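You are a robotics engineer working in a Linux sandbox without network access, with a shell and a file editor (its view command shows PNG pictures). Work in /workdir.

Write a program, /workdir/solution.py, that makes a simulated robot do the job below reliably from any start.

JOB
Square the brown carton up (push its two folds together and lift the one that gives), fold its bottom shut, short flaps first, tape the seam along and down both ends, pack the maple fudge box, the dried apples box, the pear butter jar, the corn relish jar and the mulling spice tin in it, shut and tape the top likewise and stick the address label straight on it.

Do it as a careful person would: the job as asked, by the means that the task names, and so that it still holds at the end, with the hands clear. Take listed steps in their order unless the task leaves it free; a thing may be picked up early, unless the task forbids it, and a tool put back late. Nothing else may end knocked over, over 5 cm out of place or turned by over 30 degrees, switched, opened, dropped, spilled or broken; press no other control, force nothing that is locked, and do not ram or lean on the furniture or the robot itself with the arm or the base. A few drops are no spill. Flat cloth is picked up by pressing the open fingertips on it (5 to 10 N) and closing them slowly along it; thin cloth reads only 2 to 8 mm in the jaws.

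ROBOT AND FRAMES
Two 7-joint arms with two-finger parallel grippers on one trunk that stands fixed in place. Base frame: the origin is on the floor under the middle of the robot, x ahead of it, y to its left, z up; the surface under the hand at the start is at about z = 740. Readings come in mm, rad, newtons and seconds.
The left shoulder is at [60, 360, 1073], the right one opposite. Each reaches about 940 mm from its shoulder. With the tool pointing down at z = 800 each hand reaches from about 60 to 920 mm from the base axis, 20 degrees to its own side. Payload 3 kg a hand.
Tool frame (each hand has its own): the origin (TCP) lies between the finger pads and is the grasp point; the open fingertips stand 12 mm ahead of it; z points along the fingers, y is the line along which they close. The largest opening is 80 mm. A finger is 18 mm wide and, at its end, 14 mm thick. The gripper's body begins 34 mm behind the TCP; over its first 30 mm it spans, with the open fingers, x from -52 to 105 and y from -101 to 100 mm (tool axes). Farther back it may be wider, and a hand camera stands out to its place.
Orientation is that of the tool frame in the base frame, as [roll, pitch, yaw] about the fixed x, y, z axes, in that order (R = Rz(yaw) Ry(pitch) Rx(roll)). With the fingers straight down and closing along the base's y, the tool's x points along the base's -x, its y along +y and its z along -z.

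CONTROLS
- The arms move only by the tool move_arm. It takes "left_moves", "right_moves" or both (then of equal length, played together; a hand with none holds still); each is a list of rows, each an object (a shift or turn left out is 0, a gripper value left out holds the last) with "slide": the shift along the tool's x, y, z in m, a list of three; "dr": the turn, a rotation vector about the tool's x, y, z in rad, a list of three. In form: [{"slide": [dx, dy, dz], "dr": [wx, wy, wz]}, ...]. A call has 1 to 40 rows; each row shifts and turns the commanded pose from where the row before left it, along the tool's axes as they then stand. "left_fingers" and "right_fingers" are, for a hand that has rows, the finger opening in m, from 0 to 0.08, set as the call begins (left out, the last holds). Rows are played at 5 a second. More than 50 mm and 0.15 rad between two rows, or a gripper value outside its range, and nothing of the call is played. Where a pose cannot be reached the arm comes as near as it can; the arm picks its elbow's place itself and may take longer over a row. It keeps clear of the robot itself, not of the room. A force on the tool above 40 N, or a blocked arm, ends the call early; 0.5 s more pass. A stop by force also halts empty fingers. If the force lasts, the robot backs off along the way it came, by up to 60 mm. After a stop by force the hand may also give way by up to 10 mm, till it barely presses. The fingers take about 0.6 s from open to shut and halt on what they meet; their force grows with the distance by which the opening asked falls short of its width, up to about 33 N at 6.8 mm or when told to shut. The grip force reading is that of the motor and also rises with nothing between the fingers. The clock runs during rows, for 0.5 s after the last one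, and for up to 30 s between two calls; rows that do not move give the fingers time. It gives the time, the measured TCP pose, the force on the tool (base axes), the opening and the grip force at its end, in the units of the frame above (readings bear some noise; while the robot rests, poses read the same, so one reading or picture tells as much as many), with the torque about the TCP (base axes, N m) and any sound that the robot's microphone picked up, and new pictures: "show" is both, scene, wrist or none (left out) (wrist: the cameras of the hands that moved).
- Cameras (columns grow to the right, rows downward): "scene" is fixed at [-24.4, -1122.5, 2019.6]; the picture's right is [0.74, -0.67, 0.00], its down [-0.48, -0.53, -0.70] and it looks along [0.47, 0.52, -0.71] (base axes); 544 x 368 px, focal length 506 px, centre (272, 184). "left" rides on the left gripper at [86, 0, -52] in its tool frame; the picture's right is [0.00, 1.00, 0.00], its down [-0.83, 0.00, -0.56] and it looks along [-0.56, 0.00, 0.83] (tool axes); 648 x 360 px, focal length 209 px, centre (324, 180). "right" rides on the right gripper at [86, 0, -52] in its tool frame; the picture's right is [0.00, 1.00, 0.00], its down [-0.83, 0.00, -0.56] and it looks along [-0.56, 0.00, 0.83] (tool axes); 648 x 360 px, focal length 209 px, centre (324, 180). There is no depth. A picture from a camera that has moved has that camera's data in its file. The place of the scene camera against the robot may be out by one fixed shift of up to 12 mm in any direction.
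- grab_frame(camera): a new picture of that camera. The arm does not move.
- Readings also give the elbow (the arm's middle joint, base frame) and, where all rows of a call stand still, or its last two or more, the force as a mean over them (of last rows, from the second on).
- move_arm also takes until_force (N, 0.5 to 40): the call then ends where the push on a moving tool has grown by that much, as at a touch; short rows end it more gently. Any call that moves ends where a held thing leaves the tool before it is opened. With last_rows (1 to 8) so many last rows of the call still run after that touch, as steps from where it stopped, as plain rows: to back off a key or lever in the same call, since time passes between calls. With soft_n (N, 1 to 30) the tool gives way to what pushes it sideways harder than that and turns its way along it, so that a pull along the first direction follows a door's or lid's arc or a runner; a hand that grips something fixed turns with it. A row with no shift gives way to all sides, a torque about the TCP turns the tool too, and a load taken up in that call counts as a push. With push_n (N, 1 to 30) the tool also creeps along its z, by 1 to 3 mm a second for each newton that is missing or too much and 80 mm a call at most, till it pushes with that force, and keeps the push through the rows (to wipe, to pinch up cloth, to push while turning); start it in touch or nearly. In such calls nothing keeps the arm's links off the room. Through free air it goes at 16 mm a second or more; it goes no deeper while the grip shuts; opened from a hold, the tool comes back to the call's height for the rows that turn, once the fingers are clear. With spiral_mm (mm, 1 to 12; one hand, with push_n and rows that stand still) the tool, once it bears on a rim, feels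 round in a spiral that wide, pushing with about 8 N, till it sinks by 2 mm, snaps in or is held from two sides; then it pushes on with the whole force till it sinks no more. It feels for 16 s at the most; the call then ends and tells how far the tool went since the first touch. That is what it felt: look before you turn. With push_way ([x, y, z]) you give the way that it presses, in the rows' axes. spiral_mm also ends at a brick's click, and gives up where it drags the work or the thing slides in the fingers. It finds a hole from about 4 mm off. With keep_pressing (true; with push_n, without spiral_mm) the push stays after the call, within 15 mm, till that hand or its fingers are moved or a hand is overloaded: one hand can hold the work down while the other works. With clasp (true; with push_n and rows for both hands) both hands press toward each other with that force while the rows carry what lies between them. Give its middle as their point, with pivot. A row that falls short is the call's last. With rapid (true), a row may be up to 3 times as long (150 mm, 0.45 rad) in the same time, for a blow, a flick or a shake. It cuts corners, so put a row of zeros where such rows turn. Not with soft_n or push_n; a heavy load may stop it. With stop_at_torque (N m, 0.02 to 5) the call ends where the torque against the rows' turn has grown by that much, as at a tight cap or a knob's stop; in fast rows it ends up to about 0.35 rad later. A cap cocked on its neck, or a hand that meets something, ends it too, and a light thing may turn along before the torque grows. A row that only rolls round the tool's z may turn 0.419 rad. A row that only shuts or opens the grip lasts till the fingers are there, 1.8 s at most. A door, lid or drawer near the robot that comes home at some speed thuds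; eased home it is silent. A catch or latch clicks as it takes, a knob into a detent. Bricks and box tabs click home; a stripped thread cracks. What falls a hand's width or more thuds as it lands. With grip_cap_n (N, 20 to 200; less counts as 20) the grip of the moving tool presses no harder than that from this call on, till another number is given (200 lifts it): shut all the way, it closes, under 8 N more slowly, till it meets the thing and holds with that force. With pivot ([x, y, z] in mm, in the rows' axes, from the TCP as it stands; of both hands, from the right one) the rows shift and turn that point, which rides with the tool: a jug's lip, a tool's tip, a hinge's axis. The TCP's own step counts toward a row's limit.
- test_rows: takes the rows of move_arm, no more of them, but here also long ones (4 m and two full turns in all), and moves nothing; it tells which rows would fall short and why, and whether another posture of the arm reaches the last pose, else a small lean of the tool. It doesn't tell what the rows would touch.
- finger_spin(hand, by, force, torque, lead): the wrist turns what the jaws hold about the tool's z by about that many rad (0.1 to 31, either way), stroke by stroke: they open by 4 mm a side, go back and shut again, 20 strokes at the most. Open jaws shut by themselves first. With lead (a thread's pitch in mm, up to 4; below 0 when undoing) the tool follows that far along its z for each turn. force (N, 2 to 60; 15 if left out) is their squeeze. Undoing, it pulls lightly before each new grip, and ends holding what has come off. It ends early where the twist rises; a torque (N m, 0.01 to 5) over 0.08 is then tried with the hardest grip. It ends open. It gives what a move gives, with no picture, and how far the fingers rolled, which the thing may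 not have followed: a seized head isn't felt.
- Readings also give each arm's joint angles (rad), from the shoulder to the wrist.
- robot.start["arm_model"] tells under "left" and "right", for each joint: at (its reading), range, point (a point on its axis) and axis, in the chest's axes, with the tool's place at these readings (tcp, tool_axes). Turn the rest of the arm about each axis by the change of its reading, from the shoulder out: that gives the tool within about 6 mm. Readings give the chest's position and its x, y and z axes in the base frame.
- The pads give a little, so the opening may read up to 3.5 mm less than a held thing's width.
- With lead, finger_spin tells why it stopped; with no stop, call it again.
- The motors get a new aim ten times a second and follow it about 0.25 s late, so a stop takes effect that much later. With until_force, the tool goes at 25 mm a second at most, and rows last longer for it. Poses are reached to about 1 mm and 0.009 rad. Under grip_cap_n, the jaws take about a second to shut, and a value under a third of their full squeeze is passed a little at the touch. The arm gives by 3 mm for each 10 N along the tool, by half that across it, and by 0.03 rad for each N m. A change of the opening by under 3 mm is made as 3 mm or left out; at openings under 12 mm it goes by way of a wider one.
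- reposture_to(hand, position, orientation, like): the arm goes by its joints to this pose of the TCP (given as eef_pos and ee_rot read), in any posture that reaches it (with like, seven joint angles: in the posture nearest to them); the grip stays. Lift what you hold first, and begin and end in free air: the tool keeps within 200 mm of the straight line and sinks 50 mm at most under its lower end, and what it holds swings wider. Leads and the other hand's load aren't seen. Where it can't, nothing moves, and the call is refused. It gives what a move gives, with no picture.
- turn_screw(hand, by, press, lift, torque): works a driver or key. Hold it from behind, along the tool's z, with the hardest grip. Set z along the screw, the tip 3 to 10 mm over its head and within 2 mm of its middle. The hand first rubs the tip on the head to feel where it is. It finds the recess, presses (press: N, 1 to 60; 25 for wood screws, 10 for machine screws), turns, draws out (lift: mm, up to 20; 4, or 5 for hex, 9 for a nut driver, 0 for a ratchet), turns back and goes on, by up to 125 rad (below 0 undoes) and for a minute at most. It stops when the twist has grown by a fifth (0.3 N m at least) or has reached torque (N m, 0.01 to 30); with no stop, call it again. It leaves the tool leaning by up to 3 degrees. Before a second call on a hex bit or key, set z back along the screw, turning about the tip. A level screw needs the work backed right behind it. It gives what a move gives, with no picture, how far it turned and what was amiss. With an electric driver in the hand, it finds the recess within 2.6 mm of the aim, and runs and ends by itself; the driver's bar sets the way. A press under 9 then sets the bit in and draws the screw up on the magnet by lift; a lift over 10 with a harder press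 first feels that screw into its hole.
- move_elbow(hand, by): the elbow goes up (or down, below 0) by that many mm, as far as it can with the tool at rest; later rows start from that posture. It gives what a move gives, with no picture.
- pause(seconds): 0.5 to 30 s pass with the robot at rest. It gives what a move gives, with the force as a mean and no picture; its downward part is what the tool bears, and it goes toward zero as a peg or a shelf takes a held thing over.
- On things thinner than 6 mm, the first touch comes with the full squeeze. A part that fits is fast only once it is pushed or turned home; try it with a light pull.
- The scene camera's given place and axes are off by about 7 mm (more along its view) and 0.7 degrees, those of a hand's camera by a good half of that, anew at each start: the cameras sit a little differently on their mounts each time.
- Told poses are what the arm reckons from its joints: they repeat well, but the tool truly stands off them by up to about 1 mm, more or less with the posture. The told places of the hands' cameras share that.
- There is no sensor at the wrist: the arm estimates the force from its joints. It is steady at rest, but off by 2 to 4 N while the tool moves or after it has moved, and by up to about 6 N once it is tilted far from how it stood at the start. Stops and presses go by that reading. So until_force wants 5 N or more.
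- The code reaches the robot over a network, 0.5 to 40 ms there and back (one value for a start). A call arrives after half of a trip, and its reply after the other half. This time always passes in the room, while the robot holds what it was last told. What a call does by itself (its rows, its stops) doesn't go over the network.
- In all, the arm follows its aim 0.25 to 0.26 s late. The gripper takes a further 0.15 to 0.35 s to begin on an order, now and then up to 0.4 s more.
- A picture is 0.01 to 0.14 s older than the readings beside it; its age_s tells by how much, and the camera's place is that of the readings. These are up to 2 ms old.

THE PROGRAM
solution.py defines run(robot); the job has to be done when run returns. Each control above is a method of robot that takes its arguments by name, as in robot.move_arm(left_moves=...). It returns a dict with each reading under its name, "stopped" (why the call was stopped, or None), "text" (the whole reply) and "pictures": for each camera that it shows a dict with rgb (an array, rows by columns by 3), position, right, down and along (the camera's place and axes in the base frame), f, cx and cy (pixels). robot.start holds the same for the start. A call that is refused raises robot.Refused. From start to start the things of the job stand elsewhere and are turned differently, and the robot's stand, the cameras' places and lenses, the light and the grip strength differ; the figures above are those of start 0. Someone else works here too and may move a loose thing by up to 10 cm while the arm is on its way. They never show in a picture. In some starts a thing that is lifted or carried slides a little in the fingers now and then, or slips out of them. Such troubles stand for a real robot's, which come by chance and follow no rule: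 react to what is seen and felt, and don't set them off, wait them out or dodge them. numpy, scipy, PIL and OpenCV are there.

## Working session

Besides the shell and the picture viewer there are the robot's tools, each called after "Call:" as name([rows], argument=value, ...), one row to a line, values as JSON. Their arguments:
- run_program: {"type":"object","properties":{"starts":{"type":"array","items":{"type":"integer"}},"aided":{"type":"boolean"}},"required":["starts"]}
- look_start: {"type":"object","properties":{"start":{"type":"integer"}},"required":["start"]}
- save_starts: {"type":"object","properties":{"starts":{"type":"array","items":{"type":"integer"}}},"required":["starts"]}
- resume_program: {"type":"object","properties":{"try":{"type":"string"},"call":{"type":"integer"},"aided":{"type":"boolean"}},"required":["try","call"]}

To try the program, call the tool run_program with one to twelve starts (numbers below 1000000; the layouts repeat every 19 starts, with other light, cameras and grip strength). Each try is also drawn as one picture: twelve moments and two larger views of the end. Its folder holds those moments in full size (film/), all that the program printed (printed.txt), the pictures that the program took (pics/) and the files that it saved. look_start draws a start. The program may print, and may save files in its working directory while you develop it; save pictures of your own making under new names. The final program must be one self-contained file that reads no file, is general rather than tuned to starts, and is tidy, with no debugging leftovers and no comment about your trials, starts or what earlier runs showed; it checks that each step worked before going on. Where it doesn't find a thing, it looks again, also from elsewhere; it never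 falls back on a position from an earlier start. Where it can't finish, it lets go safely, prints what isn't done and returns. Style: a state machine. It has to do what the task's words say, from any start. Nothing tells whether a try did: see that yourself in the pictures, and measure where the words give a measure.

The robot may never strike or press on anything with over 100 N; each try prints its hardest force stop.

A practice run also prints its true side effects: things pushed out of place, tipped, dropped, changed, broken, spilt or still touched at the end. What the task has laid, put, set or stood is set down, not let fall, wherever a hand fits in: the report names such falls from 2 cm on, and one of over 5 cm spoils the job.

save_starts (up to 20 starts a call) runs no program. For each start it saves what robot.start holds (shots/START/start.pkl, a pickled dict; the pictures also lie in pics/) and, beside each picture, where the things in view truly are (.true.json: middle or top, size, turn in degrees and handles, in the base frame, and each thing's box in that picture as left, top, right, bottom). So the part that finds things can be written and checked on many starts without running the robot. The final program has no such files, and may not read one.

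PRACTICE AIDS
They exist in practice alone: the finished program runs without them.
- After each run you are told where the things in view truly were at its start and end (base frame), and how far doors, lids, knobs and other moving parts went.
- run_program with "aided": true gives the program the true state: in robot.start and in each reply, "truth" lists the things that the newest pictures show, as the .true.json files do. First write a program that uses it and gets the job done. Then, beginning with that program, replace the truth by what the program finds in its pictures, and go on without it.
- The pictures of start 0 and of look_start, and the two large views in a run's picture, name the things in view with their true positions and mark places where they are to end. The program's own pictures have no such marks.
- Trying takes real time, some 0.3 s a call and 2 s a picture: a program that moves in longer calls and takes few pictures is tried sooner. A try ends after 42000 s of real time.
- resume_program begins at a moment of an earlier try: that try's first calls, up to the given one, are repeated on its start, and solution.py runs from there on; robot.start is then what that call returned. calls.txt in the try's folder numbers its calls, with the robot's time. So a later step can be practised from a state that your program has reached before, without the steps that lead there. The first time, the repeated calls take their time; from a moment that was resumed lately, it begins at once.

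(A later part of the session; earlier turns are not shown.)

View /workdir/ends.png

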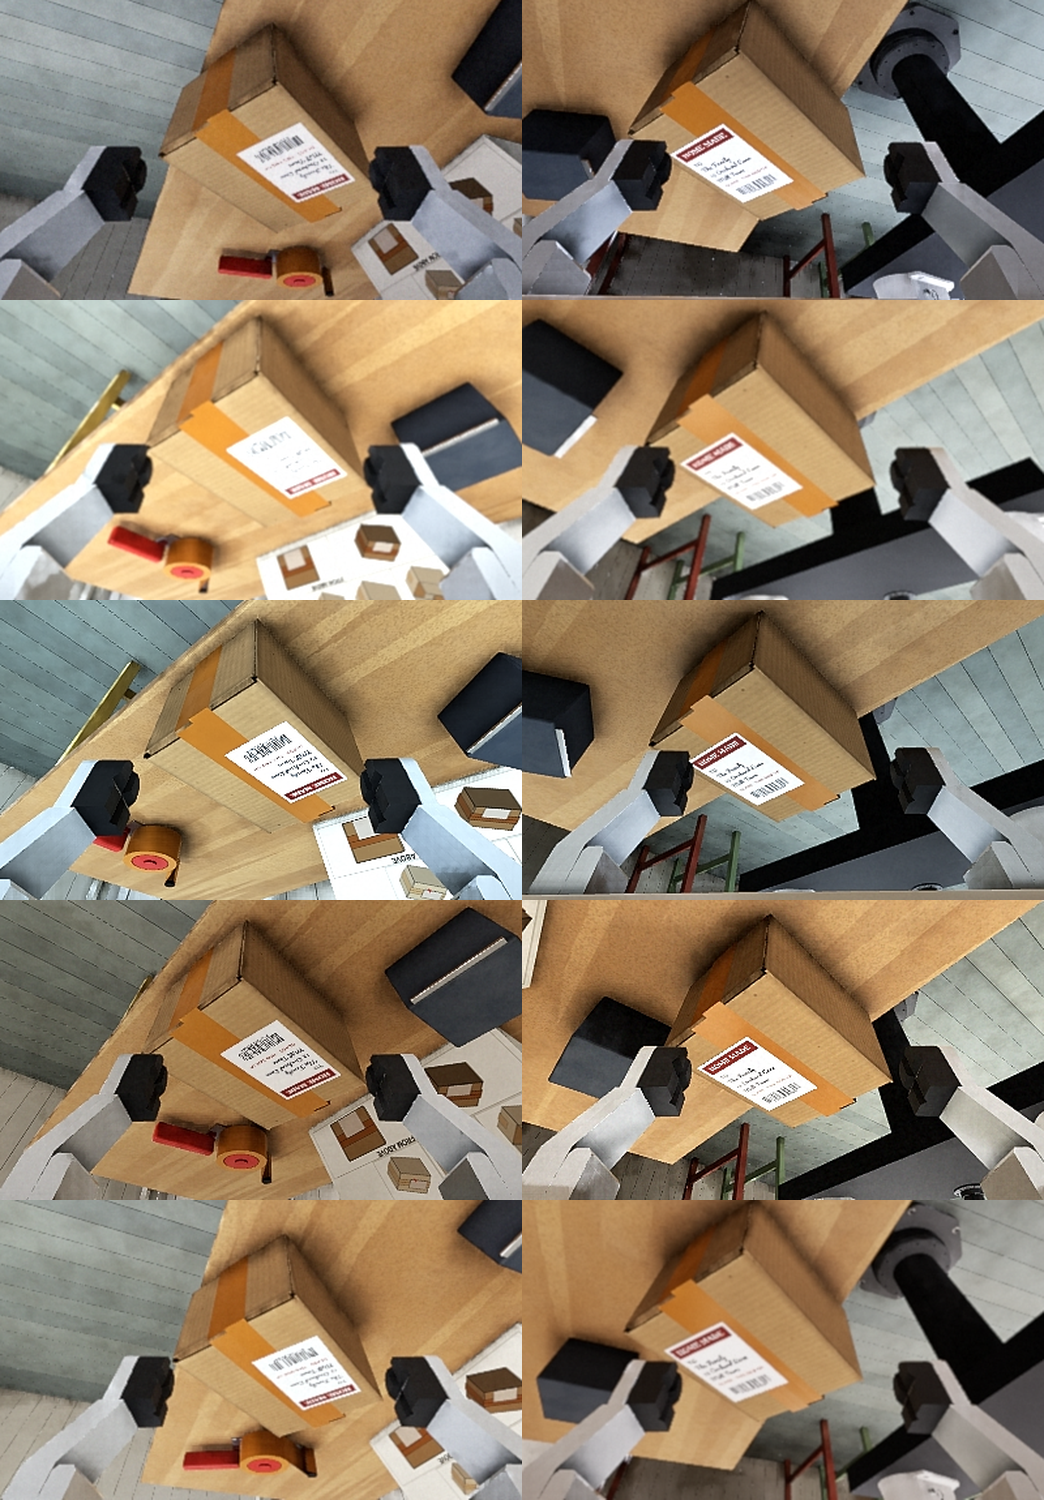

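View /workdir/inside.png

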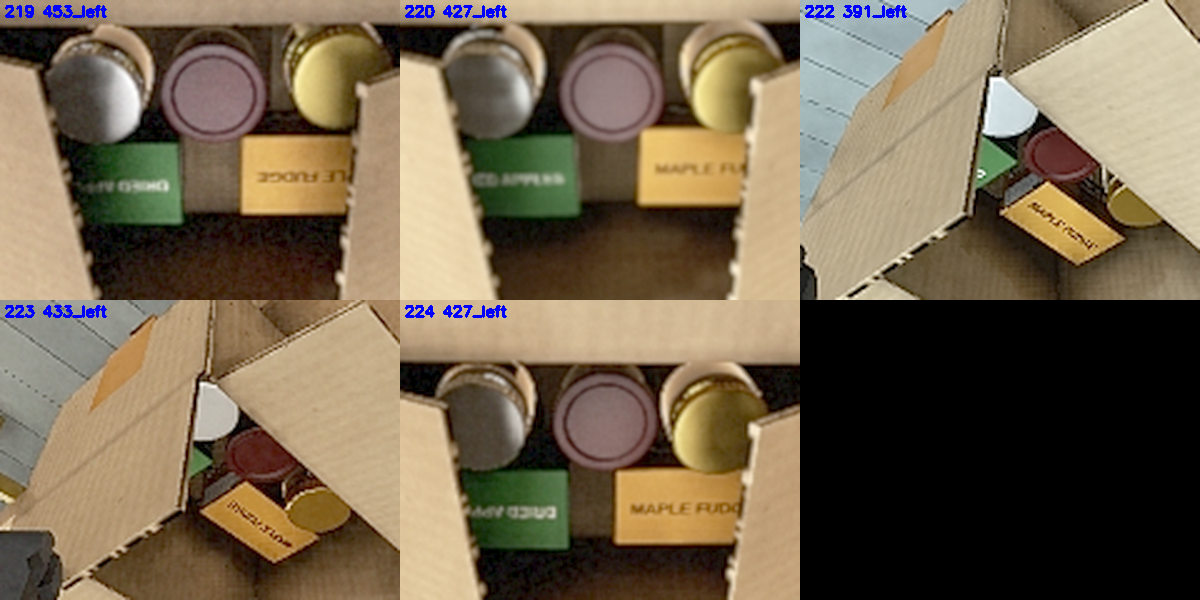

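View /workdir/runs/117_start223/film.png

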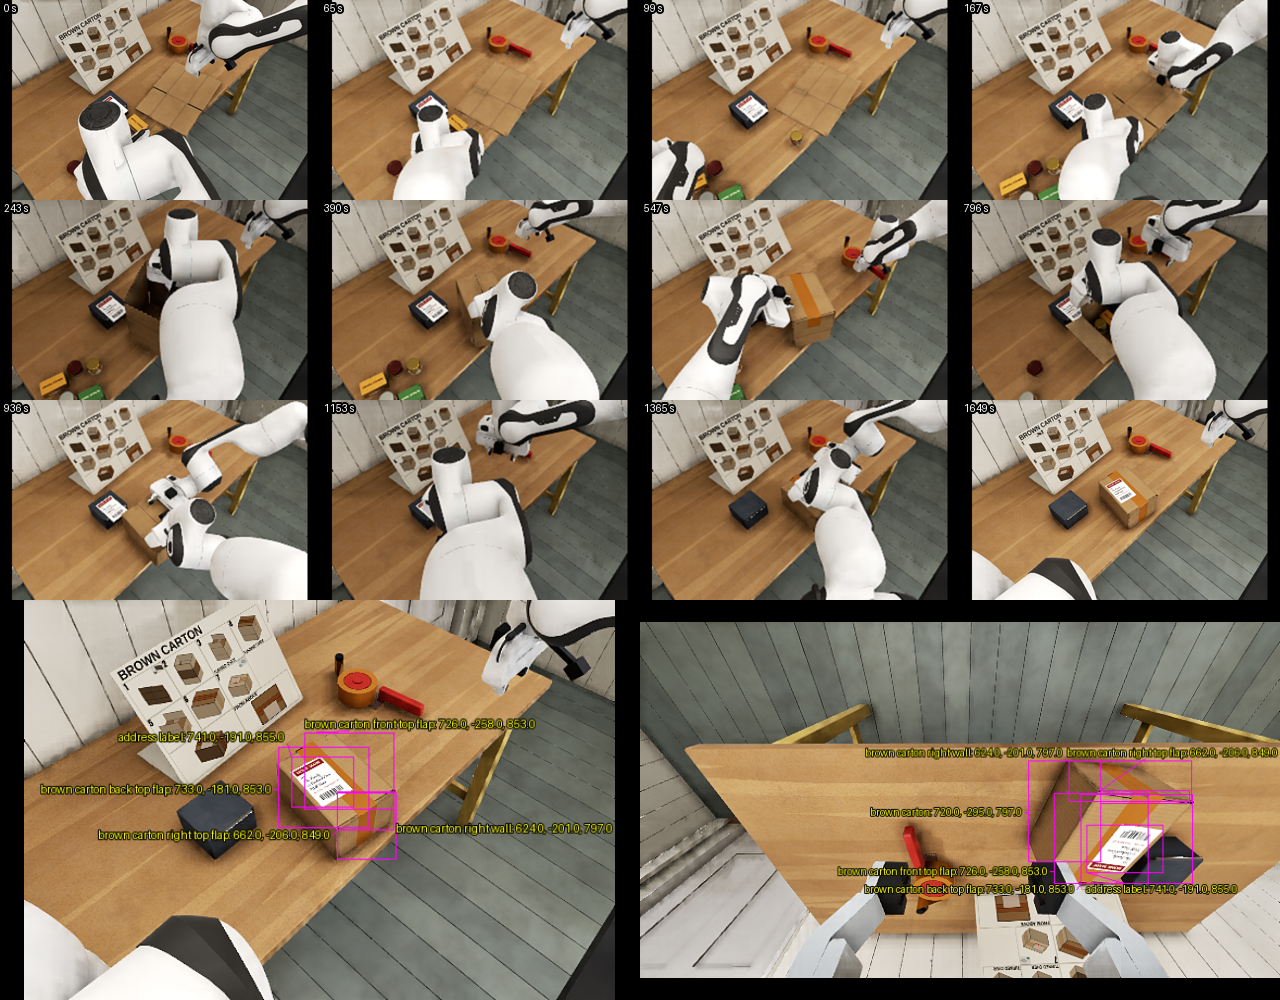

